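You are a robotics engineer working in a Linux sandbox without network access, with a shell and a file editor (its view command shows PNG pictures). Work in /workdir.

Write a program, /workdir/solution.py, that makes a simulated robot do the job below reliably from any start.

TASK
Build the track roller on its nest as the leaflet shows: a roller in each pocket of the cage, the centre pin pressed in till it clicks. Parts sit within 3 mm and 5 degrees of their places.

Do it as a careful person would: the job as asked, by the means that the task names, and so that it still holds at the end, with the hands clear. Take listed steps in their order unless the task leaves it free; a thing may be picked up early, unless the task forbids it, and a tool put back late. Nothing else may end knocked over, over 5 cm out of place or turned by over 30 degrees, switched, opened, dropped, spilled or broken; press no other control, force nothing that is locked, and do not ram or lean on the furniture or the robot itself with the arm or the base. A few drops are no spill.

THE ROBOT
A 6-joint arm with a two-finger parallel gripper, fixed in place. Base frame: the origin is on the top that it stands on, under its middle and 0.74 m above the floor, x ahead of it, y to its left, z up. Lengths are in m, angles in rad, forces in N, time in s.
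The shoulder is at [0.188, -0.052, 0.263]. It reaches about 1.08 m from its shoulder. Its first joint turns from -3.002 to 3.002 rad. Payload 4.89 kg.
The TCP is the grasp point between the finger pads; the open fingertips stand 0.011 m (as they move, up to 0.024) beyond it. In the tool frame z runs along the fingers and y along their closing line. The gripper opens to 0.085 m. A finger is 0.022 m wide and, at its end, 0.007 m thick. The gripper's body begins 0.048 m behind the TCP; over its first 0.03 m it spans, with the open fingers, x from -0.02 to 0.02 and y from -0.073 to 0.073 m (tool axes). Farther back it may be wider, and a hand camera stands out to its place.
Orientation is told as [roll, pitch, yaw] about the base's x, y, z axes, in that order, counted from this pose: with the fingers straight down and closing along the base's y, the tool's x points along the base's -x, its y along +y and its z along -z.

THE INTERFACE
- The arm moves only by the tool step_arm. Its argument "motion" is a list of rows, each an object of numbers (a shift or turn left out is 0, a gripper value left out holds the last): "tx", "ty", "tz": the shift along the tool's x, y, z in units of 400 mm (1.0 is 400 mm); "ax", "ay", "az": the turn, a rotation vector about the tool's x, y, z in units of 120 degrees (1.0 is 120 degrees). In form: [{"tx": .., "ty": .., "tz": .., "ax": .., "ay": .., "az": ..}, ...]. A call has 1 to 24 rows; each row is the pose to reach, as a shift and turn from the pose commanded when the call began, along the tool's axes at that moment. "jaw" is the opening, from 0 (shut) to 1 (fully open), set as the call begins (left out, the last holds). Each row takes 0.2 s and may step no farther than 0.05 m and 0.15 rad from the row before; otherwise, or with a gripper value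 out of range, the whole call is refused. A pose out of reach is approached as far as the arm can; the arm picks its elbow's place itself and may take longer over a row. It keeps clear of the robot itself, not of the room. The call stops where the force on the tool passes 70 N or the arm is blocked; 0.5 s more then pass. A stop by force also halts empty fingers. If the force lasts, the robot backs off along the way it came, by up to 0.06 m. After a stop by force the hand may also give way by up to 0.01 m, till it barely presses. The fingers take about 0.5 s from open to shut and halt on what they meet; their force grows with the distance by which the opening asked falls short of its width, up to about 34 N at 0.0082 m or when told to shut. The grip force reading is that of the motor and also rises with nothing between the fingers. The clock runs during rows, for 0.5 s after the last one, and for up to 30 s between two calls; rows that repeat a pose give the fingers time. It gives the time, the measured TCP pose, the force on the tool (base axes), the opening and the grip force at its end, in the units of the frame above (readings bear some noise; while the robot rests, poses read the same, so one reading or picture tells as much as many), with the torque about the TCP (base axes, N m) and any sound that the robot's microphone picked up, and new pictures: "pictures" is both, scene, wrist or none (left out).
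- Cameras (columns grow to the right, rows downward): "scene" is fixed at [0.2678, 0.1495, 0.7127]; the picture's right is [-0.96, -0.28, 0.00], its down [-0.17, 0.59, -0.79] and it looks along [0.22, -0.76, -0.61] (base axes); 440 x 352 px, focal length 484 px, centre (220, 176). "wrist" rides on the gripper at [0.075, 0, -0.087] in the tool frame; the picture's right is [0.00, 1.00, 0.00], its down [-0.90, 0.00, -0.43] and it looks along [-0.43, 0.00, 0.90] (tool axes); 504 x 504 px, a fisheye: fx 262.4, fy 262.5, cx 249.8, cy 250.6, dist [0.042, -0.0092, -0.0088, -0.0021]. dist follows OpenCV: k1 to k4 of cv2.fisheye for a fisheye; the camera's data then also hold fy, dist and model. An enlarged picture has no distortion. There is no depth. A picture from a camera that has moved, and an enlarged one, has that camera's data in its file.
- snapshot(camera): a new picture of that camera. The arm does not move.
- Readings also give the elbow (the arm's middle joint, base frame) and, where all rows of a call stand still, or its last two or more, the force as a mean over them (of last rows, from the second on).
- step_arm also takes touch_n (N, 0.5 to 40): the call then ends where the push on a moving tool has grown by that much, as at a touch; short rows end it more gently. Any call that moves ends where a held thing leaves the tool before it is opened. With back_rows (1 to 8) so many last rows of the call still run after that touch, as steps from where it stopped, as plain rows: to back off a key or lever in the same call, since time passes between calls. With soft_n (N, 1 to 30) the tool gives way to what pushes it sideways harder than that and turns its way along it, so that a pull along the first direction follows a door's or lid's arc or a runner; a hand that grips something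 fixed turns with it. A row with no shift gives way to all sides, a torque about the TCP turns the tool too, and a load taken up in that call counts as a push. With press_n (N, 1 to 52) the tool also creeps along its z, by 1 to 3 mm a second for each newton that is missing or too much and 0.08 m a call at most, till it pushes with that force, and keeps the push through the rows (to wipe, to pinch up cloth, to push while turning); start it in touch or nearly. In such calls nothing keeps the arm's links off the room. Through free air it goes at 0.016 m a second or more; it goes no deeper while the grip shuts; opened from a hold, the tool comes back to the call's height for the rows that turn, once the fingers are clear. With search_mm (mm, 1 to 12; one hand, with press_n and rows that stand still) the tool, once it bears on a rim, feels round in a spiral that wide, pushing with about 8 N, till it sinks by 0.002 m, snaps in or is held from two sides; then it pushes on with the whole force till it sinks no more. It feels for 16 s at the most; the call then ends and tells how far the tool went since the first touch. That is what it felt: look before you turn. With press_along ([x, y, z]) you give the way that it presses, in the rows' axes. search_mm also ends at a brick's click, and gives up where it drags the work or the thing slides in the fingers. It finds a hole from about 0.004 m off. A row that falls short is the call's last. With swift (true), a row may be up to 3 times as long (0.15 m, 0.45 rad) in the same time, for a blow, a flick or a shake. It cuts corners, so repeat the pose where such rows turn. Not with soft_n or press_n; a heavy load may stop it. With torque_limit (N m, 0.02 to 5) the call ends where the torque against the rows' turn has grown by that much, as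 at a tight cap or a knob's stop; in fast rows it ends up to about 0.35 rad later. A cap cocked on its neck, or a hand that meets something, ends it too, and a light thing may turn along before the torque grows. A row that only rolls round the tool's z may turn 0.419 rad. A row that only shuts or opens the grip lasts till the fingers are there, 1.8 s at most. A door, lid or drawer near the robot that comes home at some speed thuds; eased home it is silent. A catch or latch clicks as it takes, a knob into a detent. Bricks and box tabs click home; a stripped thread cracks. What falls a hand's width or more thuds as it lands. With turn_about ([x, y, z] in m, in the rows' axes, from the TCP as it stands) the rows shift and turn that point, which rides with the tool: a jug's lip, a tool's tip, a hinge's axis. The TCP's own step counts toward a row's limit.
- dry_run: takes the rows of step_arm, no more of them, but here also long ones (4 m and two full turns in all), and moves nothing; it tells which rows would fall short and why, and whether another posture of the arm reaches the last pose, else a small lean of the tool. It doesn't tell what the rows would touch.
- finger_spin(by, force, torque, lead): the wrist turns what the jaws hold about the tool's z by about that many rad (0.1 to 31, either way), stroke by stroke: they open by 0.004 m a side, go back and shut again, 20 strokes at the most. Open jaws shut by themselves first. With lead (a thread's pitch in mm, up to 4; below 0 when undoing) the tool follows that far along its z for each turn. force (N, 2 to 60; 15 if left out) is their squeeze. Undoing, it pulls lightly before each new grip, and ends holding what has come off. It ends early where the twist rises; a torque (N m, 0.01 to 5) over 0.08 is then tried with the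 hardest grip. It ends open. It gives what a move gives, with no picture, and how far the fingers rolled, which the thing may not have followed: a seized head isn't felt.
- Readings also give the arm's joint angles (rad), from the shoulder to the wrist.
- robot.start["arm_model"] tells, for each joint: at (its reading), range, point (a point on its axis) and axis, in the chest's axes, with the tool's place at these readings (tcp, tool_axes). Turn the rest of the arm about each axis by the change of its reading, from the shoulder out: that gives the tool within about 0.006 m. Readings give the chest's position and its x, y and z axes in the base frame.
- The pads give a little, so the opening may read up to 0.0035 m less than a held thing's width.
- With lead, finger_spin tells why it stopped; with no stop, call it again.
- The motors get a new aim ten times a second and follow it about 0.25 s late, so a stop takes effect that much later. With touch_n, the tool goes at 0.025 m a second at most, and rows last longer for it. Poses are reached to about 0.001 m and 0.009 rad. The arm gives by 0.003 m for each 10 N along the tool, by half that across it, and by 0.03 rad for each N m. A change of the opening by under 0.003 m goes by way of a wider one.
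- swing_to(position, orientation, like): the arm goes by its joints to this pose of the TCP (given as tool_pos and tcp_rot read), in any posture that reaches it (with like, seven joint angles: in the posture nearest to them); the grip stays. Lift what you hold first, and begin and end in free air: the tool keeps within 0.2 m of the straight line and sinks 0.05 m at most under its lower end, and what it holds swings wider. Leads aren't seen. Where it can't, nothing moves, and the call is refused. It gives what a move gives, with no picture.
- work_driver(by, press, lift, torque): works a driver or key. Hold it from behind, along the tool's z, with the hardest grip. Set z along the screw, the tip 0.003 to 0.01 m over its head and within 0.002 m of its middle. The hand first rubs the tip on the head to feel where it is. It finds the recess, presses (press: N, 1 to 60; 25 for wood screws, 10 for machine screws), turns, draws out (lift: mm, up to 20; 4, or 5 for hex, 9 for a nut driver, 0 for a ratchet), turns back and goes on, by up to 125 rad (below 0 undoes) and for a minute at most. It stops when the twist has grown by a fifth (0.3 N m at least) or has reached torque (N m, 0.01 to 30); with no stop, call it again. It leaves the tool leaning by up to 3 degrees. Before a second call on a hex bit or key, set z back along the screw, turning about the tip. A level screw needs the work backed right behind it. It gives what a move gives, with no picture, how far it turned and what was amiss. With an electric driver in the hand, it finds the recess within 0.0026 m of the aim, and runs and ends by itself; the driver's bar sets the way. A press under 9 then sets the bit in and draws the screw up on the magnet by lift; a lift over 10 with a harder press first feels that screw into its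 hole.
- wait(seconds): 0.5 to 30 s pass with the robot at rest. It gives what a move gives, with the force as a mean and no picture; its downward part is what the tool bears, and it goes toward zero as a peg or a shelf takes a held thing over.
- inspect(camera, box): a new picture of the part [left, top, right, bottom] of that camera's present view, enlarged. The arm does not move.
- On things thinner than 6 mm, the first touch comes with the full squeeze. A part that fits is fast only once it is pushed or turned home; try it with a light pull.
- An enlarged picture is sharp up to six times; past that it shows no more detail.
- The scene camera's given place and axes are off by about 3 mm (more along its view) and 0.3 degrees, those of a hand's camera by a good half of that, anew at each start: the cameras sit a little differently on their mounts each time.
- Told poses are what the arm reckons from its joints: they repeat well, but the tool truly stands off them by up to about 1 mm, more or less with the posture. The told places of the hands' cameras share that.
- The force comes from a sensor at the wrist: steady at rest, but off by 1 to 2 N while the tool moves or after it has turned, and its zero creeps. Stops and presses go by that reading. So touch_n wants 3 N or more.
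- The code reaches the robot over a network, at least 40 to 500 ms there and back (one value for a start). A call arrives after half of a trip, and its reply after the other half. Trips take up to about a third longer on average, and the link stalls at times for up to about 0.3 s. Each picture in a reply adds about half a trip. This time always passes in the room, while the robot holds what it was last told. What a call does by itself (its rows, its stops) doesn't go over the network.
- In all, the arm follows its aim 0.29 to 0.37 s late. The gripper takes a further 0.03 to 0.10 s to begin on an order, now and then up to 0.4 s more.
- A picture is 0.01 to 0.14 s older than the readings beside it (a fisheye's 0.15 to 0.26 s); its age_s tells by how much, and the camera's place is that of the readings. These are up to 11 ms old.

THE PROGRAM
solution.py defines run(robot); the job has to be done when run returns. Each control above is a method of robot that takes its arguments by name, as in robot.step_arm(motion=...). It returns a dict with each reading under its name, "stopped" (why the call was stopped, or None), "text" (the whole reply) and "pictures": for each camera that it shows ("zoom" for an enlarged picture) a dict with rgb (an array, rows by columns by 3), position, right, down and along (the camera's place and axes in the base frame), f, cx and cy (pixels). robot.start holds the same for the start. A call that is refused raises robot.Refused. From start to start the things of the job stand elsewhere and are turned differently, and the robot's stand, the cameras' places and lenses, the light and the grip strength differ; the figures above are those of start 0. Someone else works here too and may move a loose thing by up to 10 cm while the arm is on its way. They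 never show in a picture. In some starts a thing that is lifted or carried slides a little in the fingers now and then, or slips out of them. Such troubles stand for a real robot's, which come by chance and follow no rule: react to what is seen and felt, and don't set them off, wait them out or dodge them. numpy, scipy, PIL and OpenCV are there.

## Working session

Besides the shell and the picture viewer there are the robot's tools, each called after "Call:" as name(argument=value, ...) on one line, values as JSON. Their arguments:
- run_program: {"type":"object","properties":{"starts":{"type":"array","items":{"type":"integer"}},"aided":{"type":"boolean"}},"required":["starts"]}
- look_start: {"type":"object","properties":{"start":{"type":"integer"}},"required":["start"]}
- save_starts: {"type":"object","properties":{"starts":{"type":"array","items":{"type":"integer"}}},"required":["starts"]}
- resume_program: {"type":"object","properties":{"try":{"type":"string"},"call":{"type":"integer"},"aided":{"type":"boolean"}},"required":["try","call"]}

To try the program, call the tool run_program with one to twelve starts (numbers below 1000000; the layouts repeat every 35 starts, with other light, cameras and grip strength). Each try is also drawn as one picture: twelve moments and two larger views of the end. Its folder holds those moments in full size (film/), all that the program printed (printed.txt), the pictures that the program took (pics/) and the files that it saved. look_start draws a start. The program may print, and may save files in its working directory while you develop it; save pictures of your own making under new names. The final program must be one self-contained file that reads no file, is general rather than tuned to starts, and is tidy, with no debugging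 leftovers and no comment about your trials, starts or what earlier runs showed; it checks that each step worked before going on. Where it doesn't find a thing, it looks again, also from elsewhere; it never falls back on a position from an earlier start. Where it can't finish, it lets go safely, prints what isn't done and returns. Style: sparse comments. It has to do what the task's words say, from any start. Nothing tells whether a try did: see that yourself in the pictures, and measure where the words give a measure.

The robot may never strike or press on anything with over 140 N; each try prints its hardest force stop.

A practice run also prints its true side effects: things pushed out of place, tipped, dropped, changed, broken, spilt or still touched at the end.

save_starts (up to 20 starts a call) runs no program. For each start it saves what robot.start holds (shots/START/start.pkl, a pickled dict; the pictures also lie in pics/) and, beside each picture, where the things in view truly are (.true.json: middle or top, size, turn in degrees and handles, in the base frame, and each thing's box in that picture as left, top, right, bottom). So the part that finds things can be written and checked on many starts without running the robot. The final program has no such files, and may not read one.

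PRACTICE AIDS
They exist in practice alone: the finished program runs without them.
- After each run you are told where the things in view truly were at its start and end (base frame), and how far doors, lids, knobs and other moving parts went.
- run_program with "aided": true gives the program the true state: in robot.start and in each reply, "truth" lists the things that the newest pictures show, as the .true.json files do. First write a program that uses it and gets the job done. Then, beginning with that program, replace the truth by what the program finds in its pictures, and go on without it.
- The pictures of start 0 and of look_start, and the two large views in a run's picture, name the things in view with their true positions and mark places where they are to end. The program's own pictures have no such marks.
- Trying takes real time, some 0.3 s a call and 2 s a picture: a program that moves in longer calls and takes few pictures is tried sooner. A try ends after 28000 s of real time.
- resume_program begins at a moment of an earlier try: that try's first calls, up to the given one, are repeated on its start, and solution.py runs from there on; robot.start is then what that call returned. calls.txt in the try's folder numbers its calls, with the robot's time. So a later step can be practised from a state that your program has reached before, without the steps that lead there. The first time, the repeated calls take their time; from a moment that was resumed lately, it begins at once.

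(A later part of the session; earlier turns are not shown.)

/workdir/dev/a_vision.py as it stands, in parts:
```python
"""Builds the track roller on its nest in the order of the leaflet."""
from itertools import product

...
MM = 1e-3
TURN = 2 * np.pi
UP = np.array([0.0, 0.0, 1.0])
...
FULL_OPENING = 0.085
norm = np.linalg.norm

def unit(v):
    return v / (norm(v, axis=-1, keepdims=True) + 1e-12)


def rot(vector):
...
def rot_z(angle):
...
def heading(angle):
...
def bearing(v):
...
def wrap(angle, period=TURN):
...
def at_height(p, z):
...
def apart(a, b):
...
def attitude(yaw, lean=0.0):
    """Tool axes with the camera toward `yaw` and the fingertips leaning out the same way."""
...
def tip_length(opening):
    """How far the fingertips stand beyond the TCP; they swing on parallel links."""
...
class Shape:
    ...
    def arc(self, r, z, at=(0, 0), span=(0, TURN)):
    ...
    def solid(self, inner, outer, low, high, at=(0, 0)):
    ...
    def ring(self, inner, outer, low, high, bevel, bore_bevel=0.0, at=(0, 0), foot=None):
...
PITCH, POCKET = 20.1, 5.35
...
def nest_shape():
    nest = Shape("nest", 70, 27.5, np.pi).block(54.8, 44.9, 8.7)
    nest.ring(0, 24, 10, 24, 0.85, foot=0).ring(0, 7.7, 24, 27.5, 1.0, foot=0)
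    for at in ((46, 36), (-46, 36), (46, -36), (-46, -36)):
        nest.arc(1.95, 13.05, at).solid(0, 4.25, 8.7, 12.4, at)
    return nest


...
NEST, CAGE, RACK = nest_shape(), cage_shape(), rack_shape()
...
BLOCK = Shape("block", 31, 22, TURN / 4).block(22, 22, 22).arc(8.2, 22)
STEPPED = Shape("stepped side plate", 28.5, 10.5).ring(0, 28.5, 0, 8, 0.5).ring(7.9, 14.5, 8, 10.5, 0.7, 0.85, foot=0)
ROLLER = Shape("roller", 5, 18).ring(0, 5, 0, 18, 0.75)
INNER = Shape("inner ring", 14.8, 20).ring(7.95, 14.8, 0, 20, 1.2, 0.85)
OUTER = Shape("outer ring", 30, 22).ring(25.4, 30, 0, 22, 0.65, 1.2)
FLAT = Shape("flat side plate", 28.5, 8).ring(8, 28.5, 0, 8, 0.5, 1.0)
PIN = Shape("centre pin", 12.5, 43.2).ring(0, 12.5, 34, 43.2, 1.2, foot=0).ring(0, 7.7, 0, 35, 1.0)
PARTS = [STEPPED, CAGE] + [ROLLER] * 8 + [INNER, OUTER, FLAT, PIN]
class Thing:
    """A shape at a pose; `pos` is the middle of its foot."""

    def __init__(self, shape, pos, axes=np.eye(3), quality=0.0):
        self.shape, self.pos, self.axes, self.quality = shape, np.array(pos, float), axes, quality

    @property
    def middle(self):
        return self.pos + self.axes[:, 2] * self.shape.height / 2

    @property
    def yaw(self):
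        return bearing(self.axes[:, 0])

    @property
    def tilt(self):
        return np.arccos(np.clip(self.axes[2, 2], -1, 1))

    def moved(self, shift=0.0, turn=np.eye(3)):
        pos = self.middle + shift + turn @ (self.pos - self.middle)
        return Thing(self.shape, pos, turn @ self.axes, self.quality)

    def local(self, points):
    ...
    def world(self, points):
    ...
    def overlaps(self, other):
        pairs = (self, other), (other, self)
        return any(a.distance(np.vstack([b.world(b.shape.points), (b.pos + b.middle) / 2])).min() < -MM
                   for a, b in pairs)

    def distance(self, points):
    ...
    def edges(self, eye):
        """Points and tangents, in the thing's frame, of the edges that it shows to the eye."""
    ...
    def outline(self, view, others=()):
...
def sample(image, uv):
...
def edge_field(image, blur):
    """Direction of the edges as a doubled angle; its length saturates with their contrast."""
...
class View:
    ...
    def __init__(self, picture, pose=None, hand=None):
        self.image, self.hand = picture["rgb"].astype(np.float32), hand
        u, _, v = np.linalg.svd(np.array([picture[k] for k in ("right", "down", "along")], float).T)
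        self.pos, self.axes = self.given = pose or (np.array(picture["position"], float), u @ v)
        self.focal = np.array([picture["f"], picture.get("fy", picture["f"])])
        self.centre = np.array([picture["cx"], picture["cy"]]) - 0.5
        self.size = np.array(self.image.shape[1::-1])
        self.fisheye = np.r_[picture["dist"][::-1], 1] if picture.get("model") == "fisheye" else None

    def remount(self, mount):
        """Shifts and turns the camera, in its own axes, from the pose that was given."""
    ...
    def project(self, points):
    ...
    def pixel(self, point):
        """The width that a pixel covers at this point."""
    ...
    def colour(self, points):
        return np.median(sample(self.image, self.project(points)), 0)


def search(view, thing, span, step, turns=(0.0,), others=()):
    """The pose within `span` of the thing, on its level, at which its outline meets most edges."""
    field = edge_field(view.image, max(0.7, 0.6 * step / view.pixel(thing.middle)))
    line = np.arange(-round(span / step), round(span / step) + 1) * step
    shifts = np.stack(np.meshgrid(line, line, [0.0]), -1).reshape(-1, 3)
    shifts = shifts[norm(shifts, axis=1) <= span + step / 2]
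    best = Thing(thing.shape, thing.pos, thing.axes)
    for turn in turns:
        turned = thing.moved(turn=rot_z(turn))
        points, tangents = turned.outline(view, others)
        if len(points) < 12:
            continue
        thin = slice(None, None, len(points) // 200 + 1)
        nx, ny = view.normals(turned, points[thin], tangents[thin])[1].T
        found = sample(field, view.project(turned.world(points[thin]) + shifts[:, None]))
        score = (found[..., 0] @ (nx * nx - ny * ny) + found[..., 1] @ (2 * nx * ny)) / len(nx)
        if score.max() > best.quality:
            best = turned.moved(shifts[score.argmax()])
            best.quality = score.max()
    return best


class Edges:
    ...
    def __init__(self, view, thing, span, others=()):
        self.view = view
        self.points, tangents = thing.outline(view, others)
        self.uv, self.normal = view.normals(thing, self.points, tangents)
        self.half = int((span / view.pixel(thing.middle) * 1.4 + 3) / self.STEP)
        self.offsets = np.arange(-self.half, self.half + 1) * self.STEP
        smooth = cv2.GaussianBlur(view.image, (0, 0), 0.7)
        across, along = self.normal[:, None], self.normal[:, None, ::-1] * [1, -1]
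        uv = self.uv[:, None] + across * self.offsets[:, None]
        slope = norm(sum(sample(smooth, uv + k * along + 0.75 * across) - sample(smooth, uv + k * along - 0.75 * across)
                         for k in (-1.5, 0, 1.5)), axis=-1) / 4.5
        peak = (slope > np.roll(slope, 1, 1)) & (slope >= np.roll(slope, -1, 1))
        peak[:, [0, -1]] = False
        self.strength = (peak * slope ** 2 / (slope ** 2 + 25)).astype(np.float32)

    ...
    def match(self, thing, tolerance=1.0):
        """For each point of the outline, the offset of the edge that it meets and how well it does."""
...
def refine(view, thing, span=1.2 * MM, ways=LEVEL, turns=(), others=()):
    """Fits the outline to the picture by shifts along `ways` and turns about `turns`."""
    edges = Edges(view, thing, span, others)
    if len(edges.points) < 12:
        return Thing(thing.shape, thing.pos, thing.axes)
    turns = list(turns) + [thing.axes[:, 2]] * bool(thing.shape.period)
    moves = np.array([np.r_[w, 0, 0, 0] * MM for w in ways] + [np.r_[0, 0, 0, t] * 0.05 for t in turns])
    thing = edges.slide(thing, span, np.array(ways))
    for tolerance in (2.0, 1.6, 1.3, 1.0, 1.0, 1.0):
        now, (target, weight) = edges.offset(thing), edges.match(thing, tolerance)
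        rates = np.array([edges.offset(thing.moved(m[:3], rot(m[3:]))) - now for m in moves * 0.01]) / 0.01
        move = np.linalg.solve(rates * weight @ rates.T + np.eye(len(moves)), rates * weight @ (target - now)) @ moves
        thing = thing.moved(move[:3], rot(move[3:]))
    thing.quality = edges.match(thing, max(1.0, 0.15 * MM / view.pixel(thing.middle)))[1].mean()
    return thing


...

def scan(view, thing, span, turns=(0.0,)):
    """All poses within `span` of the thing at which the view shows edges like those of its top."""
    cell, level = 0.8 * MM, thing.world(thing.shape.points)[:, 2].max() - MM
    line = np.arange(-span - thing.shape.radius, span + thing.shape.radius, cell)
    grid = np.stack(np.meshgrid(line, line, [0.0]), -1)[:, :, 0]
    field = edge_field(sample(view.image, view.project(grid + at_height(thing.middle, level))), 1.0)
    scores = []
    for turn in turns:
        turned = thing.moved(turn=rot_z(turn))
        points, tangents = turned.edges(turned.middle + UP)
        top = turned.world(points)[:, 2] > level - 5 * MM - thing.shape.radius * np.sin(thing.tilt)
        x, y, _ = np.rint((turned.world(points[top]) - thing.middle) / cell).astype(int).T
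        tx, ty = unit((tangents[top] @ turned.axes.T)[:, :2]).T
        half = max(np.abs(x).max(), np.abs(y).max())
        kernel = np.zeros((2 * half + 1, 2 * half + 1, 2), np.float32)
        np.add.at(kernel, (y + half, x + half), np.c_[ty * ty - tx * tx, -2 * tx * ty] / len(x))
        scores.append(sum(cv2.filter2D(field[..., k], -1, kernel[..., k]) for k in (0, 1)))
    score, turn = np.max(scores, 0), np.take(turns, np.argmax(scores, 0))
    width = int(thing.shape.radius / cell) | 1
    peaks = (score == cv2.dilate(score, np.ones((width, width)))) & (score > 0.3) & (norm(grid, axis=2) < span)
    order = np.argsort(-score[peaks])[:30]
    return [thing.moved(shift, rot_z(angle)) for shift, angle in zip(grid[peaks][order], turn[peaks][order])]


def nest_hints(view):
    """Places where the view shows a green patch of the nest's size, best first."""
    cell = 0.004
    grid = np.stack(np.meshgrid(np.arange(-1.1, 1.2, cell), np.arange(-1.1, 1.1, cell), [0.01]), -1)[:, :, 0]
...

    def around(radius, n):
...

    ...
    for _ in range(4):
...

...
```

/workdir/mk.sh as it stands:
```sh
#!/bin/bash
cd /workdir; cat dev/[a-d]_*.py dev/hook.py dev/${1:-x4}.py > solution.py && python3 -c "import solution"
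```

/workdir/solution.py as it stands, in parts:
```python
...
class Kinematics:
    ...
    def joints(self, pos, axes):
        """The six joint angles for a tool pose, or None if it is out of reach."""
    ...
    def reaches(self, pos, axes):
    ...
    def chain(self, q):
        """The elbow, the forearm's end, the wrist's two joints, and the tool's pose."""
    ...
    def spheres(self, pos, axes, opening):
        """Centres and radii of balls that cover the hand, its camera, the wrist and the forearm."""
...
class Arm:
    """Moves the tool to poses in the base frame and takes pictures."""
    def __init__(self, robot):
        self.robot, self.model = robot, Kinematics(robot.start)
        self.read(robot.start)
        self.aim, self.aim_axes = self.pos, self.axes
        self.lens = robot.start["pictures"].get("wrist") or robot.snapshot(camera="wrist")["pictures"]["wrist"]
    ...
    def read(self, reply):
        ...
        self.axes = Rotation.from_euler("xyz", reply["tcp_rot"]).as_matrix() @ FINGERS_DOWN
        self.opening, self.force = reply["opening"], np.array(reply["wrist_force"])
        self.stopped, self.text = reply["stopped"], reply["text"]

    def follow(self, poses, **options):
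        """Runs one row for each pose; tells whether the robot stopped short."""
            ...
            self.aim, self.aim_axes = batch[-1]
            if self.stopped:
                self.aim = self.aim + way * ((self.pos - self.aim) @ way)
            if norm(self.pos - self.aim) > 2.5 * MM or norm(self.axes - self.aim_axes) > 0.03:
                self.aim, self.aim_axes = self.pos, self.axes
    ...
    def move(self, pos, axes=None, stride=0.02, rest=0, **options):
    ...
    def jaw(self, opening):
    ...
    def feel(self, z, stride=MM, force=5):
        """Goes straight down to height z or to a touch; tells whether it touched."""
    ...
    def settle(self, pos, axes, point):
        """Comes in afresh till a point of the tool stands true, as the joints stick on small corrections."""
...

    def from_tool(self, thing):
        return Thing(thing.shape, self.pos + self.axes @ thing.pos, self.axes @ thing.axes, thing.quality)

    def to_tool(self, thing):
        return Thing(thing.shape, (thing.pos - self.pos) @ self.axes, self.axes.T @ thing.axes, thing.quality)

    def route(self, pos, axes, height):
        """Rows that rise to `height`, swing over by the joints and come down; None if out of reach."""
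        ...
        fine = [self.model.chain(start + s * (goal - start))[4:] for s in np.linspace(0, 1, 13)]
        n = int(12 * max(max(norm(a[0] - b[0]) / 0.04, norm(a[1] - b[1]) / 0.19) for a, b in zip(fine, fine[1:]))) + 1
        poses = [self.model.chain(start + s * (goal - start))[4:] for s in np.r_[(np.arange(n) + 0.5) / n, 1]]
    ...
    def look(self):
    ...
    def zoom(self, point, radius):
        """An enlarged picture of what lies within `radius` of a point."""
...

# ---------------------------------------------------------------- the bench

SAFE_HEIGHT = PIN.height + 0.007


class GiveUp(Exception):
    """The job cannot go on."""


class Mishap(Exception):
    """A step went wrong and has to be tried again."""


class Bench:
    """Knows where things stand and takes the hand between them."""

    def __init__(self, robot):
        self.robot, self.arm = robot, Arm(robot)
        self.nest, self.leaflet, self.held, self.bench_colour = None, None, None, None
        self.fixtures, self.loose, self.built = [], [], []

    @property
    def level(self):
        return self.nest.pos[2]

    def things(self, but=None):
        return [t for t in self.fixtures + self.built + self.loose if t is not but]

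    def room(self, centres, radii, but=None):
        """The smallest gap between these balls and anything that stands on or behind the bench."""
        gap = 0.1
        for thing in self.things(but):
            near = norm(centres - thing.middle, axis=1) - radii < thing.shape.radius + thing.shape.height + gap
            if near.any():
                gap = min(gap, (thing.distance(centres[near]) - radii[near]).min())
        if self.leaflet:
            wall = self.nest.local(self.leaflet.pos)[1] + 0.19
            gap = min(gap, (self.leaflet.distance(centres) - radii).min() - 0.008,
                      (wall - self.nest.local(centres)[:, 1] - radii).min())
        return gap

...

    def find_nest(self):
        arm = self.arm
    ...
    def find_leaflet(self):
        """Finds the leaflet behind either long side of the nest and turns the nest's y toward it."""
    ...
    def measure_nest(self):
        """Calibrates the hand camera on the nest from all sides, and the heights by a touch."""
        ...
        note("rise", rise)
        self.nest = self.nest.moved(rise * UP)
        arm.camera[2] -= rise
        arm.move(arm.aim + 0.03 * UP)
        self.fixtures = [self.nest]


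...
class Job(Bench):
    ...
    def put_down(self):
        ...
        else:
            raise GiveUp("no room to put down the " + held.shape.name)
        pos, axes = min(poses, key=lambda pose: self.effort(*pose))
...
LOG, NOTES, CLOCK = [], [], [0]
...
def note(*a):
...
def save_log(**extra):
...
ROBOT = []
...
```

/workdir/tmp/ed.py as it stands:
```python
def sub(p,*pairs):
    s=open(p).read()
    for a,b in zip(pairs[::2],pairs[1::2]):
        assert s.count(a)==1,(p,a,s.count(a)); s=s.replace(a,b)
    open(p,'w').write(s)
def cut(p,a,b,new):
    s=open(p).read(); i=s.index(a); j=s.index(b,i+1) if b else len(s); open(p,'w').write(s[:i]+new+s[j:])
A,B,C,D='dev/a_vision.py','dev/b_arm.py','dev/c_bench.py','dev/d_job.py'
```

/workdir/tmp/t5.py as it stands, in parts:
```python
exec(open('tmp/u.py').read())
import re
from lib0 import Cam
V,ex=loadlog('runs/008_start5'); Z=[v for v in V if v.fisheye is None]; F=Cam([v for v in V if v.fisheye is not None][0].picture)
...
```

View /workdir/tmp/a.png

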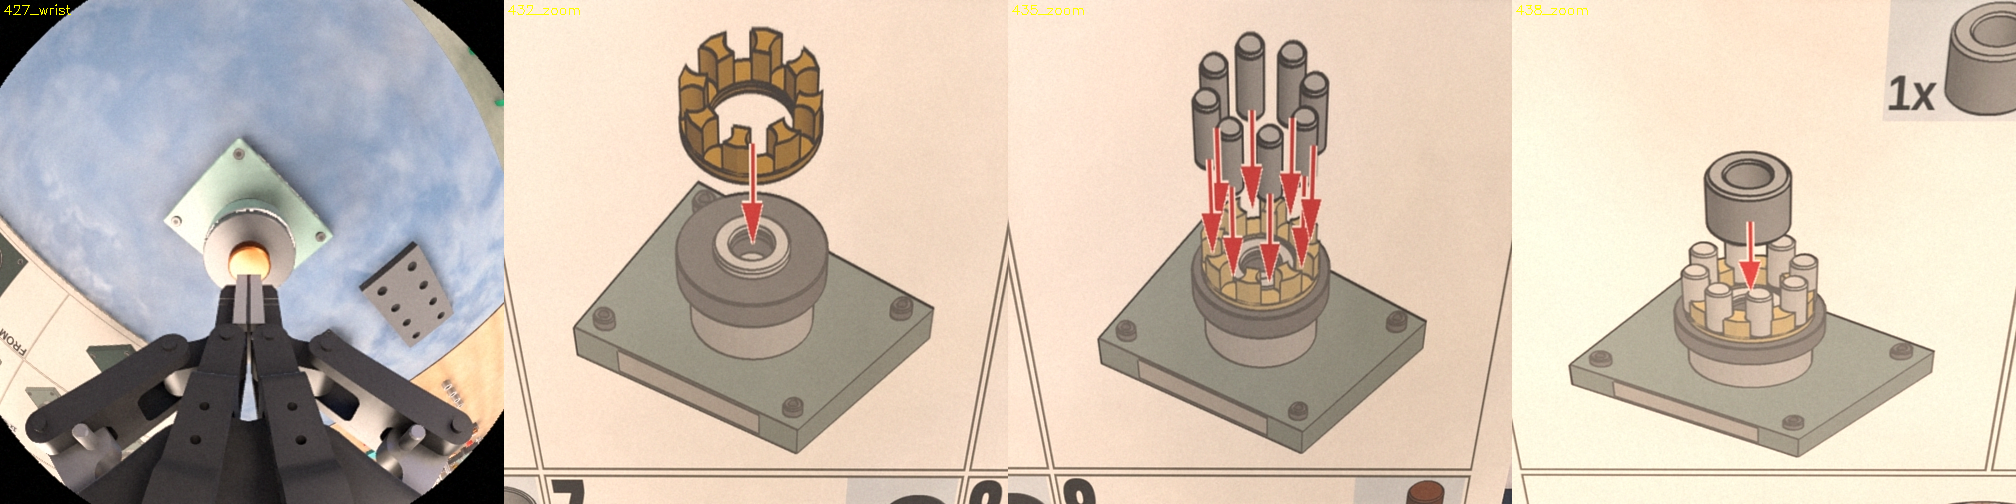

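```bash
cd /workdir && cp -r dev tmp/dev_v1 && python3 - <<'EOF'
exec(open('tmp/ed.py').read())
sub(A,'''        self.shape, self.pos, self.axes, self.quality = shape, np.array(pos, float), axes, quality
''','''        self.shape, self.pos, self.axes = shape, np.array(pos, float), axes
        self.quality, self.evidence = quality, 0.0
''','''    def moved(self''','''    @property
    def surface(self):
        return self.world(np.vstack([self.shape.points, [0, 0, 0]]))

    def moved(self''',
'np.vstack([b.world(b.shape.points), (b.pos + b.middle) / 2])','np.vstack([b.surface, (b.pos + b.middle) / 2])',
'''    nest.ring(0, 24, 10, 24, 0.85''','''    nest.boxes.append(np.array([[-53, -43, 0], [53, 43, 9.9]]) * MM)
    nest.ring(0, 24, 10, 24, 0.85''',
'nest.arc(1.95, 13.05, at).solid(0, 4.25, 8.7, 12.4, at)','nest.arc(1.95, 13.05, at).arc(4.2, 12.3, at).solid(0, 4.2, 10, 12.3, at)',
'''    thing.quality = edges.match(thing, max(1.0, 0.15 * MM / view.pixel(thing.middle)))[1].mean()
''','''    thing.quality = edges.match(thing, max(1.0, 0.15 * MM / view.pixel(thing.middle)))[1].mean()
    thing.evidence = (thing.quality - 0.45) * len(edges.points)
''',
'''if picture.get("model") == "fisheye" else None
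''','''if picture.get("model") == "fisheye" else None
        self.mask, self.fields = np.ones(self.image.shape[:2], np.float32), {}
''',
'''        return np.median(sample(self.image, self.project(points)), 0)
''','''        return np.median(sample(self.image, self.project(points)), 0)

    def shows(self, thing):
        return len(thing.outline(self)[0]) > 0.6 * len(thing.edges(self.pos)[0])

    def field(self, blur):
        if blur not in self.fields:
            self.fields[blur] = edge_field(self.image, blur) * self.mask[..., None]
        return self.fields[blur]

    def ignore(self, things):
        """Blanks out the edges that these things account for."""
        self.fields = {}
        for thing in things:
            points, tangents = thing.outline(self)
            ends = self.project(thing.world(points[:, None] + tangents[:, None] * [[-1.7 * MM], [1.7 * MM]]))
            width = int(1.2 * MM / self.pixel(thing.middle)) + 2
            cv2.polylines(self.mask, list(np.rint(ends).astype(np.int32)), False, 0, width)
''',
'field = edge_field(view.image, max(0.7, 0.6 * step / view.pixel(thing.middle)))','field = view.field(max(0.7, round(0.6 * step / view.pixel(thing.middle), 1)))',
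'(peak * slope ** 2 / (slope ** 2 + 25)).astype(np.float32)','(peak * slope ** 2 / (slope ** 2 + 25) * sample(view.mask, uv)).astype(np.float32)')
cut(A,'def scan','def nest_hints','''def scan(view, thing, span, turns=(0.0,)):
    """All poses within `span` of a standing thing at which the view shows edges like those of its top."""
    cell, shape = 0.8 * MM, thing.shape
    line = np.arange(-span - shape.radius, span + shape.radius, cell)
    grid = np.stack(np.meshgrid(line, line, [0.0]), -1)[:, :, 0]
    field = edge_field(sample(view.image, view.project(grid + thing.pos + (shape.height - MM) * UP)), 1.0)
    points, tangents = thing.edges(thing.pos + UP)
    top, half, scores = points[:, 2] > shape.height - 5 * MM, int(shape.radius / cell) + 2, []
    for turn in turns:
        axes = rot_z(turn) @ thing.axes
        x, y, _ = np.rint(axes @ points[top].T / cell).astype(int) + half
        tx, ty, _ = axes @ tangents[top].T
        kernel = np.zeros((2 * half + 1, 2 * half + 1, 2), np.float32)
        np.add.at(kernel, (y, x), np.c_[ty * ty - tx * tx, -2 * tx * ty] / len(x))
        scores.append(sum(cv2.filter2D(field[..., k], -1, kernel[..., k]) for k in (0, 1)))
    score, turn = np.max(scores, 0), np.take(turns, np.argmax(scores, 0))
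    peaks = (score == cv2.dilate(score, np.ones((half | 1, half | 1)))) & (score > 0.3) & (norm(grid, axis=2) < span)
    order = np.argsort(-score[peaks])[:40]
    return [thing.moved(shift, rot_z(angle)) for shift, angle in zip(grid[peaks][order], turn[peaks][order])]


''')
sub(A,'''def unit(v):''','''class Mishap(Exception):
    """A step went wrong and has to be tried again."""


class GiveUp(Exception):
    """The job cannot go on."""


def unit(v):''')
sub(B,'''        self.read(robot.start)
''','''        self.held, self.grip, self.clicked = None, 0.0, False
        self.read(robot.start)
''','''        self.opening, self.force = reply["opening"], np.array(reply["wrist_force"])
        self.stopped, self.text = reply["stopped"], reply["text"]
''','''        self.opening, self.stopped = reply["opening"], reply["stopped"] or ""
        self.clicked |= bool(re.search("heard:.*(click|snap)", reply["text"]))
''','''            if self.stopped:
                return True
''','''            if self.held and ("left the tool" in self.stopped or self.opening < 0.3 * self.grip):
                name, self.held = self.held.shape.name, None
                raise Mishap(f"the {name} slipped out")
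            if self.stopped:
                return True
''','''    def from_tool(self, thing):
        return Thing(thing.shape, self.pos + self.axes @ thing.pos, self.axes @ thing.axes, thing.quality)

    def to_tool(self, thing):
        return Thing(thing.shape, (thing.pos - self.pos) @ self.axes, self.axes.T @ thing.axes, thing.quality)
''','''    def hold(self, part):
        """Notes how a part sits in the fingers."""
        self.held = Thing(part.shape, (part.pos - self.pos) @ self.axes, self.axes.T @ part.axes, part.quality)
        self.grip = self.opening

    def load(self, pos, axes):
        """The held part as it stands with the tool at this pose."""
        return Thing(self.held.shape, pos + axes @ self.held.pos, axes @ self.held.axes, self.held.quality)

    def rise(self, height):
        self.move(self.aim + height * UP, stride=0.006)

    def release(self):
        self.held = None
        self.jaw(self.opening + 0.009)
        self.rise(0.025)
''')
sub(A,'from itertools import product','import re\nfrom itertools import product')
s=open(C).read(); tail=s[s.index('    def find_nest'):]
open(C,'w').write('''# ---------------------------------------------------------------- the bench

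SAFE_HEIGHT = PIN.height + 0.007
RESTING_TILTS = {ROLLER: (0, 1.0, np.pi / 2), PIN: (0, 1.15, 1.43, 1.7), INNER: (0, 0.35, 0.7, np.pi / 2)}


class Bench:
    """Knows where things stand and takes the hand between them."""

    def __init__(self, robot):
        self.robot, self.arm = robot, Arm(robot)
        self.nest = self.leaflet = self.bench_colour = self.ground = None
        self.level = 0.0
        self.loose, self.built, self.phantoms = [], [], []

    def things(self, but=None):
        return [t for t in [self.nest] + self.built + self.loose if t is not but]

    def missing(self):
        known = [thing.shape for thing in self.things()]
        return [shape for shape in dict.fromkeys(PARTS) if known.count(shape) < PARTS.count(shape)]

    def room(self, centres, radii, but=None):
        """The smallest gap between these balls and anything that stands on or behind the bench."""
        wall = self.nest.local(self.leaflet.pos)[1] + 0.19
        gap = min(0.03, (self.leaflet.distance(centres) - radii).min() - 0.008,
                  (wall - self.nest.local(centres)[:, 1] - radii).min())
        for thing in self.things(but):
            near = norm(centres - thing.middle, axis=1) - radii < thing.shape.radius + thing.shape.height / 2 + gap
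            if near.any():
                gap = min(gap, (thing.distance(centres[near]) - radii[near]).min())
        return gap

    def clearance(self, pos, axes, opening, but=None):
        if not self.arm.model.reaches(pos, axes):
            return -1.0
        centres, radii = self.arm.model.spheres(pos, axes, opening)
        over = centres[:, 2] - radii - self.level
        return min(self.room(centres, radii, but), over[radii > 0].min()) if over.min() > MM else -1.0

    def effort(self, pos, axes):
        """How far the joints have to turn to reach a pose."""
        model = self.arm.model
        return np.abs(model.joints(pos, axes) - model.joints(self.arm.aim, self.arm.aim_axes)).max()

    def travel(self, pos, axes, stride=0.04, **options):
        """Goes to a pose by the lowest route that is clear."""
        arm, best = self.arm, (-np.inf, None)
        opening = max(arm.opening, options.get("jaw", 0) * FULL_OPENING)

        def gap(p, a):
            centres, radii = arm.model.spheres(p, a, opening)
            load = arm.load(p, a).surface[::4] if arm.held else [p + a[:, 2] * tip_length(0)]
            centres, radii = np.vstack([centres, load]), np.r_[radii, np.zeros(len(load))]
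            return min(self.room(centres, radii), (centres[:, 2] - radii).min() - self.level - PIN.height)

        for height in min(pos[2], arm.aim[2]) + np.r_[np.arange(0, 0.12, 0.01), np.arange(0.12, 0.4, 0.04)]:
            poses = arm.route(pos, axes, height, stride)
            if poses is None:
                break
            worst = min(gap(p, a) for p, a in poses if p[2] > height - 1e-4 or min(apart(p, pos), apart(p, arm.aim)) > 1e-4)
            if worst > best[0] + MM:
                best = worst, poses
            if worst > 0.0065:
                break
        if best[0] < 0.002:
            raise GiveUp("there is no clear way for the arm")
        if arm.follow(best[1] + [(pos, axes)], **options):
            arm.rise(0.02)
            raise Mishap("the arm was stopped on its way")

    def spots(self, spacing):
        """Places among the parts, where the bench is sure to be, and how far each is from the nearest thing."""
        line = np.arange(-0.45, 0.45, spacing)
        spots = self.nest.world(np.stack(np.meshgrid(line, line, [0.0]), -1).reshape(-1, 3))
        spots = spots[self.ground.find_simplex(spots[:, :2]) >= 0]
        return spots, np.min([t.distance(spots + 5 * MM * UP) for t in self.things() + [self.leaflet]], 0)

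    def carry(self, pos, axes):
        """Takes the held part slowly to a pose, over bare bench as far as one bend allows."""
        arm, margin = self.arm, self.arm.held.shape.radius + 0.008
        bends = np.vstack([(arm.aim + pos) / 2, self.spots(0.025)[0]])
        cost = np.r_[0, np.full(len(bends) - 1, 0.03)]
        for end in (arm.aim, pos):
            path = np.linspace(end, bends, 24)[1:].reshape(-1, 3) * [1, 1, 0] + (self.level + 5 * MM) * UP
            hazard = 1 + 4 * np.any([t.distance(path) < margin for t in self.things()], 0)
            hazard += 10 * (apart(path, self.nest.pos) < OUTER.radius + margin)
            cost += hazard.reshape(23, -1).mean(0) * apart(bends, end)
        bend = at_height(bends[cost.argmin()], pos[2])
        halfway = arm.model.chain((arm.model.joints(pos, axes) + arm.model.joints(arm.aim, arm.aim_axes)) / 2)[5]
        if cost.argmin() and self.clearance(bend, halfway, arm.opening) > 0.008:
            self.travel(bend, halfway, 0.02)
        self.travel(pos, axes, 0.02)

    def vantage(self, point, distance, yaw=None):
        """A clear pose from which the camera looks at a point as steeply as it can."""
        arm, options = self.arm, []
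        for lean, angle in sorted(product(np.arange(0, 0.9, 0.2), np.arange(-0.2, 0.7, 0.2)),
                                  key=lambda slant: abs(slant[1] - slant[0]) + 0.7 * slant[0]):
            for turn in wrap(np.arange(24) * TURN / 24):
                axes = attitude(turn + (bearing(arm.aim_axes[:, 0]) if yaw is None else yaw), lean)
                pos = point - distance * axes @ [-np.sin(angle), 0, np.cos(angle)] - axes @ arm.camera
                pos[2] = max(pos[2], self.level + SAFE_HEIGHT + tip_length(0))
                if arm.model.reaches(pos + 0.02 * UP, axes) and arm.model.reaches(pos, axes):
                    options.append((self.effort(pos, axes) if yaw is None else abs(turn), pos, axes))
            for _, pos, axes in sorted(options, key=lambda option: option[0]):
                if self.clearance(pos, axes, arm.opening) > 0.008:
                    return pos, axes
            options.clear()
        return None

    def view_from_above(self, point, radius, yaw=None):
        pose = self.vantage(point, max(0.15, 1.85 * radius), yaw)
        if pose is None:
            return None
        self.travel(*pose)
        return self.arm.zoom(point, radius)

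    def on_bench(self, view, thing):
        """Whether the ground round a thing has about the colour of this bench."""
        around = thing.pos + (thing.shape.radius + 0.006) * heading(np.arange(24) * TURN / 24)
        red, _, blue = np.log(view.colour(around) + 12) - np.log(self.bench_colour + 12)
        return abs(blue - red) < 0.4

    def rest(self, view, thing, but=None):
        """Moves a thing along the line of sight till it lies on the bench or on what stands there."""
        ray = (view.pos - thing.middle) / (view.pos - thing.middle)[2]
        points, lift = thing.surface, self.level - thing.surface[:, 2].min()
        while self.room(points + lift * ray, np.zeros(len(points)), but) < -0.5 * MM and lift < 0.08:
            lift += MM
        return thing.moved(lift * ray)

    def refit(self, view, thing, but=None):
        """Fits a thing that may lie aslant."""
        for span in (3 * MM, 1.5 * MM, MM):
            thing = refine(view, self.rest(view, thing, but), span, turns=thing.axes.T[:2])
        if thing.tilt < min(0.3, 2.5 * MM / thing.shape.radius):
            thing = Thing(thing.shape, thing.middle - thing.shape.height / 2 * UP, rot_z(thing.yaw))
        return refine(view, self.rest(view, thing, but))

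    def observe(self, view, centre, span):
        """Brings the map of loose things up to date around a point."""
        found = []
        for thing in self.loose:
            if apart(thing.middle, centre) < span and view.shows(thing):
                plain = thing.tilt < 0.01 and thing.pos[2] < self.level + MM
                thing = refine(view, thing, 2 * MM) if plain else self.refit(view, thing, thing)
            if thing.quality > 0.5:
                found.append(thing)
        for shape in [*dict.fromkeys(PARTS), RACK, BLOCK]:
            turns = np.arange(6) * shape.period / 6 if shape is CAGE else (0.0,)
            for guess in scan(view, Thing(shape, at_height(centre, self.level), self.nest.axes), span, turns):
                thing = refine(view, guess, 1.5 * MM)
                if thing.quality > 0.6 and view.shows(thing) and self.on_bench(view, thing):
                    found.append(thing)
        self.loose = []
        for thing in sorted(found, key=lambda t: -t.evidence):
            if self.plausible(thing):
                self.loose.append(thing)

    def plausible(self, thing):
        tried = sum(t.shape is thing.shape and apart(t.middle, thing.middle) < 6 * MM for t in self.phantoms)
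        return tried < 2 and not any(thing.overlaps(other) for other in self.things() + [self.leaflet])

    def spot_fallen(self, view, shape, centre, span):
        """Looks among the unexplained edges for a part that lies on its side, aslant or on something else."""
        view.ignore(self.things())
        stack = max(thing.surface[:, 2].max() for thing in [self.nest] + self.built)
        places = [(at_height(centre, self.level + 5 * MM), span), (at_height(self.nest.pos, stack - 5 * MM), 0.035)]
        size, guesses = np.hypot(shape.radius, shape.height / 2), []
        for (place, reach), tilt in product(places, RESTING_TILTS.get(shape, (0, 0.2, 0.4, 0.6))):
            for way in np.linspace(0, TURN, int(28 * np.sin(tilt)) + 1, endpoint=False):
                for spin in np.arange(4) * TURN / 32 if shape is CAGE else (0.0,):
                    guess = Thing(shape, place, rot(heading(way) * tilt) @ rot_z(spin))
                    guess = guess.moved(place - at_height(guess.middle, guess.surface[:, 2].min()))
                    guesses.append(search(view, guess, reach, MM + size / 22))
        fits = [self.refit(view, guess) for guess in sorted(guesses, key=lambda t: -t.quality)[:30]]
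        fits = [t for t in fits if t.quality > 0.5 and view.shows(t) and self.on_bench(view, t) and self.plausible(t)]
        self.loose += sorted(fits, key=lambda t: t.evidence)[-1:]
        note("fallen", shape.name, *[x for t in sorted(fits, key=lambda t: -t.evidence)[:2] for x in (t.middle, t.tilt, t.quality)])

    def look_around(self, point, radius, yaw=None):
        view = self.view_from_above(point, radius, yaw)
        if view:
            self.observe(view, point, radius)
        return view

    def survey(self):
        for x, y in ((-0.24, -0.12), (0, -0.12), (0.26, -0.12), (0.26, 0.08), (0, 0.08), (-0.24, 0.08)):
            self.look_around(self.nest.world(np.array([x, y, 0])), 0.17)
        corners = self.nest.surface[::10]
        self.ground = Delaunay(np.vstack([corners] + [thing.pos for thing in self.things()])[:, :2])
        note(" ".join("%s %.2f" % (t.shape.name[:3], t.quality) for t in self.loose))

    def seek(self, hint):
        """Looks for what is missing, first near the hint and then ever farther from it."""
        grid = np.stack(np.meshgrid(np.arange(-0.42, 0.43, 0.14), np.arange(-0.2, 0.3, 0.14), [0.0]), -1)
        grid = self.nest.world(grid.reshape(-1, 3))
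        hint = at_height(hint, self.level)
        for point, radius in [(hint, 0.13)] + [(p, 0.11) for p in grid[np.argsort(apart(grid, hint))]]:
            view = self.look_around(point, radius)
            for shape in self.missing() if view else ():
                self.spot_fallen(view, shape, point, radius)
            if not self.missing():
                return
        raise GiveUp("cannot find the " + " or the ".join(shape.name for shape in self.missing()))

'''+tail.replace("        self.fixtures = [self.nest]\n","").replace("        self.nest = self.nest.moved(rise * UP)\n","        self.nest = self.nest.moved(rise * UP)\n        self.level = self.nest.pos[2]\n"))
sub(B,'def route(self, pos, axes, height):','def route(self, pos, axes, height, stride=0.04):','norm(a[0] - b[0]) / 0.04','norm(a[0] - b[0]) / stride')
EOF
cat > dev/d_job.py <<'EOF'
# ---------------------------------------------------------------- the job

PAD = 11 * MM
TIP_GAP = 2 * MM
SPARE_OPENING = 8 * MM
LEAN_BACK, LEAN_OUT = -0.6, 0.96
GRIP_DEPTH = {ROLLER: 9 * MM, INNER: 7 * MM, OUTER: 14 * MM, PIN: 8 * MM}


def standing_lean(axis):
    """The lean of the tool that stands a part up, given the part's axis in the tool frame."""
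    return np.arctan2(axis[0], -axis[2])


class Job(Bench):
    """Handles the parts and builds them up on the nest."""

    def __init__(self, robot):
        super().__init__(robot)
        self.offered, self.hint = None, None

    def best_grasp(self, part, options):
        """The cheapest of these (cost, pos, axes) at which the hand has room."""
        model, best = self.arm.model, (np.inf, None)
        for cost, pos, axes in sorted(options, key=lambda option: option[0]):
            farther = pos + 0.012 * unit(pos - model.shoulder)
            if cost < best[0] and model.reaches(farther, axes) and model.reaches(pos + 0.08 * UP, axes):
                gap = self.clearance(pos, axes, np.ptp(part.surface @ axes[:, 1]) + SPARE_OPENING, but=part)
                if gap > MM:
                    cost += 0.04 * self.effort(pos, axes) + 40 * max(0.012 - gap, 0)
                    best = min(best, (cost, (pos, axes)), key=lambda option: option[0])
        return best[1]

    def straight_grasp(self, part, depth=8 * MM, offset=0.0):
        """Fingers down on the top `depth` of a standing part, which is to sit `offset` off the pads' middle."""
        if part.tilt > 0.01:
            return None
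        tips = part.pos + max(part.shape.height - depth, TIP_GAP) * UP
        yaws = part.yaw + (np.arange(8) + 0.5) * TURN / 8 if part.shape is CAGE else np.arange(36) * TURN / 36
        point = np.array([offset, 0, tip_length(2 * part.shape.radius)])
        return self.best_grasp(part, [(0.0, tips - axes @ point, axes) for axes in map(attitude, yaws)])

    def leaning_grasp(self, part):
        """A grasp on a far, hemmed-in or fallen part from which it can be stood up elsewhere."""
        shape, options = part.shape, []
        if part.tilt > 0.01:
            yaws = bearing(part.axes[:, 2]) + np.array([0, np.pi])
        else:
            yaws = part.yaw + np.arange(0, TURN, TURN / 16 if shape is CAGE else TURN / 32)
        ends = [part]
        if shape in (ROLLER, INNER) and part.tilt > 1.2:
            ends.append(part.moved(turn=rot(part.axes[:, 0] * np.pi)))
        for end, yaw, lean in product(ends, yaws, np.arange(-0.72, 1.15, 0.08)):
            axes = attitude(yaw, lean)
            final = standing_lean(end.axes[:, 2] @ axes)
            between_posts = shape is CAGE and abs(wrap(yaw - part.yaw, CAGE.period)) < 0.2
            for x in np.array([-8, -6, -3, 0, 3, 6, 8]) * MM if LEAN_BACK < final < LEAN_OUT else ():
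                rise = max(shape.height - 10 * MM, TIP_GAP + PAD * abs(np.sin(final)) + x * np.sin(final))
                cost = abs(lean) + abs(final) + 100 * (rise - shape.height + 10 * MM) + 10 * abs(x) + 0.5 * between_posts
                if shape.height - rise > 4 * MM:
                    options.append((cost, end.world(rise * UP) - axes @ [x, 0, tip_length(2 * shape.radius)], axes))
        return self.best_grasp(part, options)

    def shifting_grasp(self, part):
        """Any grasp on a lying part, to lay it where there is room to stand it up."""
        options = []
        for turn, lean in product(np.arange(32) * TURN / 32, np.arange(0, 1.15, 0.08)) if part.tilt > 0.8 else ():
            axes = attitude(bearing(part.axes[:, 2]) + turn, lean)
            x = -8 * MM * min(1, 2 * lean)
            tips = at_height(part.middle, part.surface[:, 2].min() + TIP_GAP + (PAD + x) * np.sin(lean))
            cost = lean + 2 * np.sin(2 * turn) ** 2 + 0.3 * abs(np.sin(turn))
            options.append((cost, tips - axes @ [x, 0, tip_length(0)], axes))
        return self.best_grasp(part, options)

    def find(self, part):
        """Looks closely at a part just before it is taken."""
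        grasp = self.straight_grasp(part)
        self.look_around(part.middle, part.shape.radius + 0.045, grasp and bearing(grasp[1][:, 0]))
        self.hint = part.middle
        for thing in self.loose:
            if thing.shape is part.shape and thing is not part and apart(thing.middle, part.middle) < 0.01:
                return thing
        self.loose = [thing for thing in self.loose if thing is not part]
        raise Mishap(f"the {part.shape.name} is not where it was")

    def close_up(self, part):
        return self.arm.zoom(part.middle, 1.2 * np.hypot(part.shape.radius, part.shape.height / 2))

    def take(self, part, pos, axes):
        arm, width = self.arm, np.ptp(part.surface @ axes[:, 1])
        hover = np.ptp(part.surface[:, 2]) + 0.02
        self.travel(pos + hover * UP, axes, jaw=float((width + SPARE_OPENING) / FULL_OPENING))
        if arm.feel(pos[2], 5 * MM):
            if arm.pos[2] > pos[2] + 2 * MM:
                arm.rise(0.03)
                raise Mishap(f"the fingers met something beside the {part.shape.name}")
            arm.rise(2 * MM)
        arm.move(arm.aim, rest=2, jaw=0.0)
        self.loose.remove(part)
        if not 1.1 * part.shape.radius < arm.opening < width + 2 * MM:
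            self.phantoms.append(part)
            arm.release()
            raise Mishap(f"the grip missed the {part.shape.name}")
        arm.hold(part.moved(axes[:, 1] * ((arm.pos - part.middle) @ axes[:, 1])))

    def put_down(self):
        """Stands the held part on a bare spot in easy reach, or lays it so that it can be stood up from there."""
        arm, shape = self.arm, self.arm.held.shape
        lean = standing_lean(arm.held.axes[:, 2])
        stands = LEAN_BACK - 0.05 < lean < LEAN_OUT + 0.05 and abs(arm.held.axes[1, 2]) < 0.1
        lean = lean if stands else standing_lean(arm.aim_axes[2])
        spots, gaps = self.spots(0.015)
        order = np.argsort(apart(spots, arm.pos) - 5 * np.minimum(gaps - shape.radius, 0.05))
        for spot in spots[order][gaps[order] > shape.radius + 0.018]:
            out = at_height(spot - arm.model.shoulder, 0)
            if not arm.model.reaches(spot + 0.04 * unit(out) + 0.03 * UP, attitude(bearing(-out))):
                continue
            for turn in sorted(wrap(np.arange(24) * TURN / 24), key=abs):
                axes = attitude(bearing(arm.aim_axes[:, 0]) + turn, lean)
                part = arm.load(np.zeros(3), axes)
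                pos = spot - at_height(part.middle, part.surface[:, 2].min())
                part = Thing(shape, spot, rot_z(part.yaw)) if stands else part.moved(pos)
                if self.clearance(pos, axes, arm.opening + 0.012) > 0.006 and (stands or self.leaning_grasp(part)):
                    self.carry(pos + SAFE_HEIGHT * UP, axes)
                    if not arm.feel(pos[2] + 3 * MM, 5 * MM):
                        arm.feel(pos[2] - 5 * MM, 0.6 * MM, 4)
                    note("put down", stands, lean, bool(arm.stopped), (arm.pos - pos) * 1e3)
                    part.quality = 1.0
                    self.loose.append(part)
                    return arm.release()
        raise GiveUp(f"there is no room to put down the {shape.name}")

    def rearrange(self, part):
        part = self.find(part)
        grasp = self.leaning_grasp(part) or self.shifting_grasp(part)
        if grasp is None:
            raise Mishap(f"there is no way to take the {part.shape.name}")
        note("rearrange", part.shape.name, part.middle, part.tilt, part.quality, standing_lean(grasp[1][2]))
        self.take(part, *grasp)
        self.put_down()

    def fetch(self, target, depth, offset):
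        """Takes a part for this target and measures it in the fingers; False if one first had to be moved."""
        arm, side = self.arm, target.pos + 4 * (target.pos - self.nest.pos)
        parts = sorted((t for t in self.loose if t.shape is target.shape), key=lambda t: apart(t.pos, side))
        part = next((t for t in parts if self.straight_grasp(t, depth, offset)), None)
        if part is None:
            crowd = sorted((t for t in self.loose if t.shape in PARTS), key=lambda t: apart(t.pos, parts[0].pos))
            part = next((t for t in crowd[:3] if self.leaning_grasp(t) or self.shifting_grasp(t)), None)
            if part is None:
                raise GiveUp(f"the {target.shape.name} cannot be reached")
            self.rearrange(part)
            return False
        part = self.find(part)
        grasp = self.straight_grasp(part, depth, offset)
        if grasp is None:
            return False
        self.take(part, *grasp)
        part = arm.load(arm.pos, arm.axes)
        view, y = self.close_up(part), arm.axes[:, 1]
        seen = refine(view, part, 2 * MM, [y, unit(np.cross(y, part.middle - view.pos))])
        note("took", part.shape.name, arm.opening, (seen.pos - part.pos) @ arm.axes * 1e3, seen.quality)
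        if seen.quality < 0.42:
            arm.release()
            raise Mishap(f"the {part.shape.name} sits badly in the fingers")
        arm.hold(seen)
        return True

    def check_grip(self):
        """Measures the held part anew if it has slid; one that slid far has to be taken afresh."""
        arm, part = self.arm, self.arm.load(self.arm.pos, self.arm.axes)
        view = self.close_up(part)
        x, y, ray = arm.axes[:, 0], arm.axes[:, 1], unit(part.middle - view.pos)
        seen = refine(view, part, MM, turns=[y])
        note("grip", (seen.middle - part.middle) @ arm.axes * 1e3, (seen.axes[:, 2] - part.axes[:, 2]) @ x, seen.quality)
        if seen.quality > 0.8 * part.quality and norm(seen.pos - part.pos) < 0.4 * MM:
            return
        fits = [refine(view, search(view, part.moved(ray * depth, rot(y * pitch)), 0.012, MM), 2 * MM, [x, ray], [y])
                for pitch in np.arange(-0.45, 0.5, 0.15) for depth in (-3 * MM, 0, 3 * MM, 6 * MM)]
        seen = max(fits, key=lambda fit: fit.quality)
        note("SLID", (seen.middle - part.middle) @ arm.axes * 1e3, (seen.axes[:, 2] - part.axes[:, 2]) @ x, seen.quality, seen.middle)
        if seen.quality > 0.42:
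            arm.hold(seen)
        if seen.quality < 0.8 * part.quality or seen.tilt > 0.03 or norm(seen.pos - part.pos) > MM:
            raise Mishap(f"the {part.shape.name} slid in the fingers")

    def best_attitude(self, point, yaws):
        poses = [(point + 0.06 * UP, attitude(yaw)) for yaw in yaws]
        poses = [pose for pose in poses if self.clearance(*pose, 0.07) > 0.005]
        if not poses:
            raise GiveUp("there is no room for the hand over the nest")
        return min(poses, key=lambda pose: abs(self.arm.model.joints(*pose)[5]))[1]

    def insert(self, target, axes, rim, floor, slack):
        """Lowers the held part from `rim` over its seat till it is home or the fingertips are just over `floor`."""
        arm = self.arm
        self.offered, self.hint = target, None
        self.carry(target.pos - axes @ arm.held.pos + (rim + 0.008) * UP, axes)
        for nudge in (0, 0.6 * MM, -0.6 * MM):
            self.check_grip()
            pos = target.pos - axes @ arm.held.pos + nudge * axes[:, 0]
            stop = floor + MM + tip_length(arm.opening)
            arm.settle(pos + (rim + 2 * MM) * UP, axes, arm.held.pos)
            arm.feel(stop if stop > pos[2] + MM else pos[2] - 2 * MM, force=8)
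            note("insert", bool(arm.stopped), (arm.load(arm.pos, arm.axes).pos - target.pos) @ axes * 1e3)
            if arm.pos[2] < max(stop, pos[2]) + slack:
                return arm.release()
            arm.rise(pos[2] + rim + 0.008 - arm.aim[2])
        raise Mishap(f"the {target.shape.name} does not go in")

    def next_target(self):
        """The next part of the leaflet, in its place."""
        shape = PARTS[len(self.built)]
        if shape is STEPPED:
            return Thing(shape, self.nest.pos + BOSS_HEIGHT * UP)
        plate = self.built[0]
        if shape is CAGE:
            return Thing(shape, plate.pos + FLAT.height * UP, self.nest.axes)
        cage = self.built[1]
        if shape is ROLLER:
            pockets = cage.world(PITCH * MM * heading(np.arange(8) * TURN / 8) + CAGE_FLOOR * UP)
            return Thing(shape, next(p for p in pockets if all(apart(p, t.pos) > 5 * MM for t in self.built)))
        if shape is INNER:
            return Thing(shape, at_height((cage.pos + plate.pos) / 2, plate.pos[2] + STEPPED.height))
        if shape is OUTER:
            return Thing(shape, at_height(cage.pos, cage.pos[2]))
        inner = self.built[PARTS.index(INNER)]
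        if shape is FLAT:
            return Thing(shape, inner.pos + INNER.height * UP)
        flat = self.built[-1]
        return Thing(shape, at_height((flat.pos + inner.pos) / 2, flat.pos[2] + FLAT.height - SHANK))

    def fit_next(self):
        target, arm = self.next_target(), self.arm
        shape, offset, axes = target.shape, 0.0, None
        depth = GRIP_DEPTH.get(shape, 9 * MM)
        rim = floor = max(t.pos[2] + t.shape.height for t in [self.nest] + self.built)
        if shape is CAGE:
            floor = target.pos[2]
        elif shape is STEPPED:
            floor = self.level
        elif shape is ROLLER:
            # The pads are wider than the gap between two rollers: they pass one neighbour by
            # gripping off their middle, but have to stay above two.
            outward = bearing(target.pos - self.built[1].pos)
            axes = self.best_attitude(target.pos, [outward + np.pi / 2, outward - np.pi / 2])
            beside = [t for t in self.built[2:] if apart(t.pos, target.pos) < 0.02]
            rim = self.built[1].pos[2] + CAGE.height
            if len(beside) == 2:
                depth = 4.8 * MM
            else:
                floor, offset = rim, sum(4 * MM * np.sign((t.pos - target.pos) @ axes[:, 0]) for t in beside)
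        if not self.fetch(target, depth, offset):
            return
        if axes is None:
            yaw = target.yaw - bearing(attitude(0) @ arm.held.axes[:, 0])
            axes = self.best_attitude(at_height(target.pos, rim), yaw + np.arange(8) * TURN / 8)
        arm.clicked = False
        self.insert(target, axes, rim - target.pos[2], floor, SHANK / 2 if shape is PIN else 1.3 * MM)

    def push_home(self, target):
        """Presses on a part's top with the fingertips; tells how proud it still stands."""
        arm, shape = self.arm, target.shape
        opening = 2 * shape.radius - 0.01 if shape.radius > 0.02 else 0.0
        pos = target.pos + (shape.height + tip_length(opening)) * UP
        self.travel(pos + 0.025 * UP, arm.aim_axes, jaw=opening / FULL_OPENING)
        arm.feel(pos[2] - 2 * MM, 1.5 * MM, 6)
        for force in (22, 36, 52) if shape is PIN else (10,):
            arm.move(arm.aim, rest=9, press_n=force)
            arm.aim = at_height(arm.aim, arm.pos[2])
            note("press", force, arm.pos[2] - pos[2], arm.clicked)
            if arm.clicked and arm.pos[2] < pos[2] + 1.5 * MM:
                break
        proud = arm.pos[2] - pos[2]
        arm.rise(0.025)
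        return proud

    def confirm(self, target):
        """Checks from two sides that the offered part is in its place, and that those before it still are."""
        arm, shape, below = self.arm, target.shape, [self.nest] + self.built
        centre = at_height(self.nest.pos, target.pos[2] + shape.height)
        axes = arm.aim_axes if apart(arm.aim, centre) < 0.03 else self.best_attitude(centre, np.arange(8) * TURN / 8)
        self.travel(at_height(target.pos, centre[2] + 0.06), axes)
        side = arm.zoom(centre, 0.04)
        top = self.view_from_above(centre, 0.04) or side
        fits = []
        for proud in (0, 4 * MM, 8 * MM, 12 * MM):
            part = refine(side, target.moved(proud * UP), 2.5 * MM, [UP], others=below)
            plan = refine(top, part, 1.5 * MM, others=below)
            part = refine(side, plan, MM, [UP], others=below)
            fits.append(((plan.quality + part.quality) / 2 - 3 * proud, part))
        quality, part = max(fits, key=lambda fit: fit[0])
        note("confirm", shape.name, (part.pos - target.pos) * 1e3, quality, wrap(part.yaw - target.yaw))
        if quality < 0.5 or apart(part.pos, target.pos) > 2 * MM:
            return
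        if part.pos[2] > target.pos[2] + MM or shape is PIN and not arm.clicked:
            if self.push_home(target) > 1.5 * MM and shape is PIN:
                raise Mishap("the centre pin does not go home")
            if arm.pos[2] > centre[2] + tip_length(arm.opening) + 0.027:
                return
        self.built.append(Thing(shape, at_height(part.pos, target.pos[2]), part.axes))
        if shape is ROLLER:
            rollers = [refine(top, roller) for roller in self.built[2:]]
            cage = refine(top, self.built[1], others=rollers)
            note("rollers", np.array([t.quality for t in rollers]), cage.quality, (cage.pos - self.built[1].pos) * 1e3, wrap(cage.yaw - self.nest.yaw, CAGE.period))
            self.built[1:] = [cage if cage.quality > 0.5 else self.built[1]] + [t for t in rollers if t.quality > 0.5]

    def awkward(self):
        """A part that has fallen over or stands too far out for a straight grasp, and can be moved."""
        for part in self.loose:
            out = at_height(part.pos - self.arm.model.shoulder, 0)
            near = self.arm.model.reaches(part.pos + 0.015 * unit(out) + 0.02 * UP, attitude(bearing(-out)))
            if part.shape in PARTS and (part.tilt > 0.01 or not near):
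                if self.leaning_grasp(part) or self.shifting_grasp(part):
                    return part
        return None

    def advance(self):
        if self.arm.held:
            self.put_down()
        elif self.offered:
            self.confirm(self.offered)
            self.offered = None
        elif self.missing():
            self.seek(self.nest.pos if self.hint is None else self.hint)
        elif part := self.awkward():
            self.rearrange(part)
        else:
            self.fit_next()

    def build(self):
        self.nest = self.find_nest()
        self.find_leaflet()
        self.measure_nest()
        self.survey()
        trouble = "too many steps went wrong"
        for _ in range(120):
            if len(self.built) == len(PARTS):
                return
            try:
                self.advance()
            except Mishap as mishap:
                note("MISHAP", mishap)
                trouble = str(mishap)
                if "slipped" in trouble:
                    self.hint = self.arm.pos
        raise GiveUp(trouble)

    def withdraw(self):
        """Lets go of whatever is held, on the bench, and lifts the hand clear."""
        arm = self.arm
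        with suppress(Mishap, GiveUp):
            if arm.held:
                self.put_down()
        with suppress(Mishap):
            if arm.held:
                arm.feel(self.level, 3 * MM, 4)
                arm.release()
        arm.move(at_height(arm.aim, max(arm.aim[2], 0.22)))


EOF
sed -i 's/^import re$/import re\nfrom contextlib import suppress/; s/^PARTS = /BOSS_HEIGHT, CAGE_FLOOR, SHANK = 24 * MM, 2.5 * MM, 33.5 * MM\nPARTS = /' dev/a_vision.py
cat > dev/x4.py <<'EOF'
def run(robot):
    b = Job(robot); t0 = time.time(); ROBOT.append(robot)
    try:
        b.build(); print('done', b.arm.clicked)
    except Exception as e:
        note(traceback.format_exc()); print('FAIL', repr(e))
    try: b.withdraw(); b.arm.look()
    except Exception as e: print(repr(e))
    print(round(time.time() - t0), round(time.process_time()), [n.split(' ', 3)[0] + ' ' + n.split(' ', 3)[3] for n in NOTES if 'MISHAP' in n][:8])
    save_log(nest=(b.nest.pos, b.nest.axes), leaflet=(b.leaflet.pos, b.leaflet.axes))
EOF
./mk.sh; python3 -m pyflakes solution.py 2>&1 | head
```

```text
python3.13: No module named pyflakes
```

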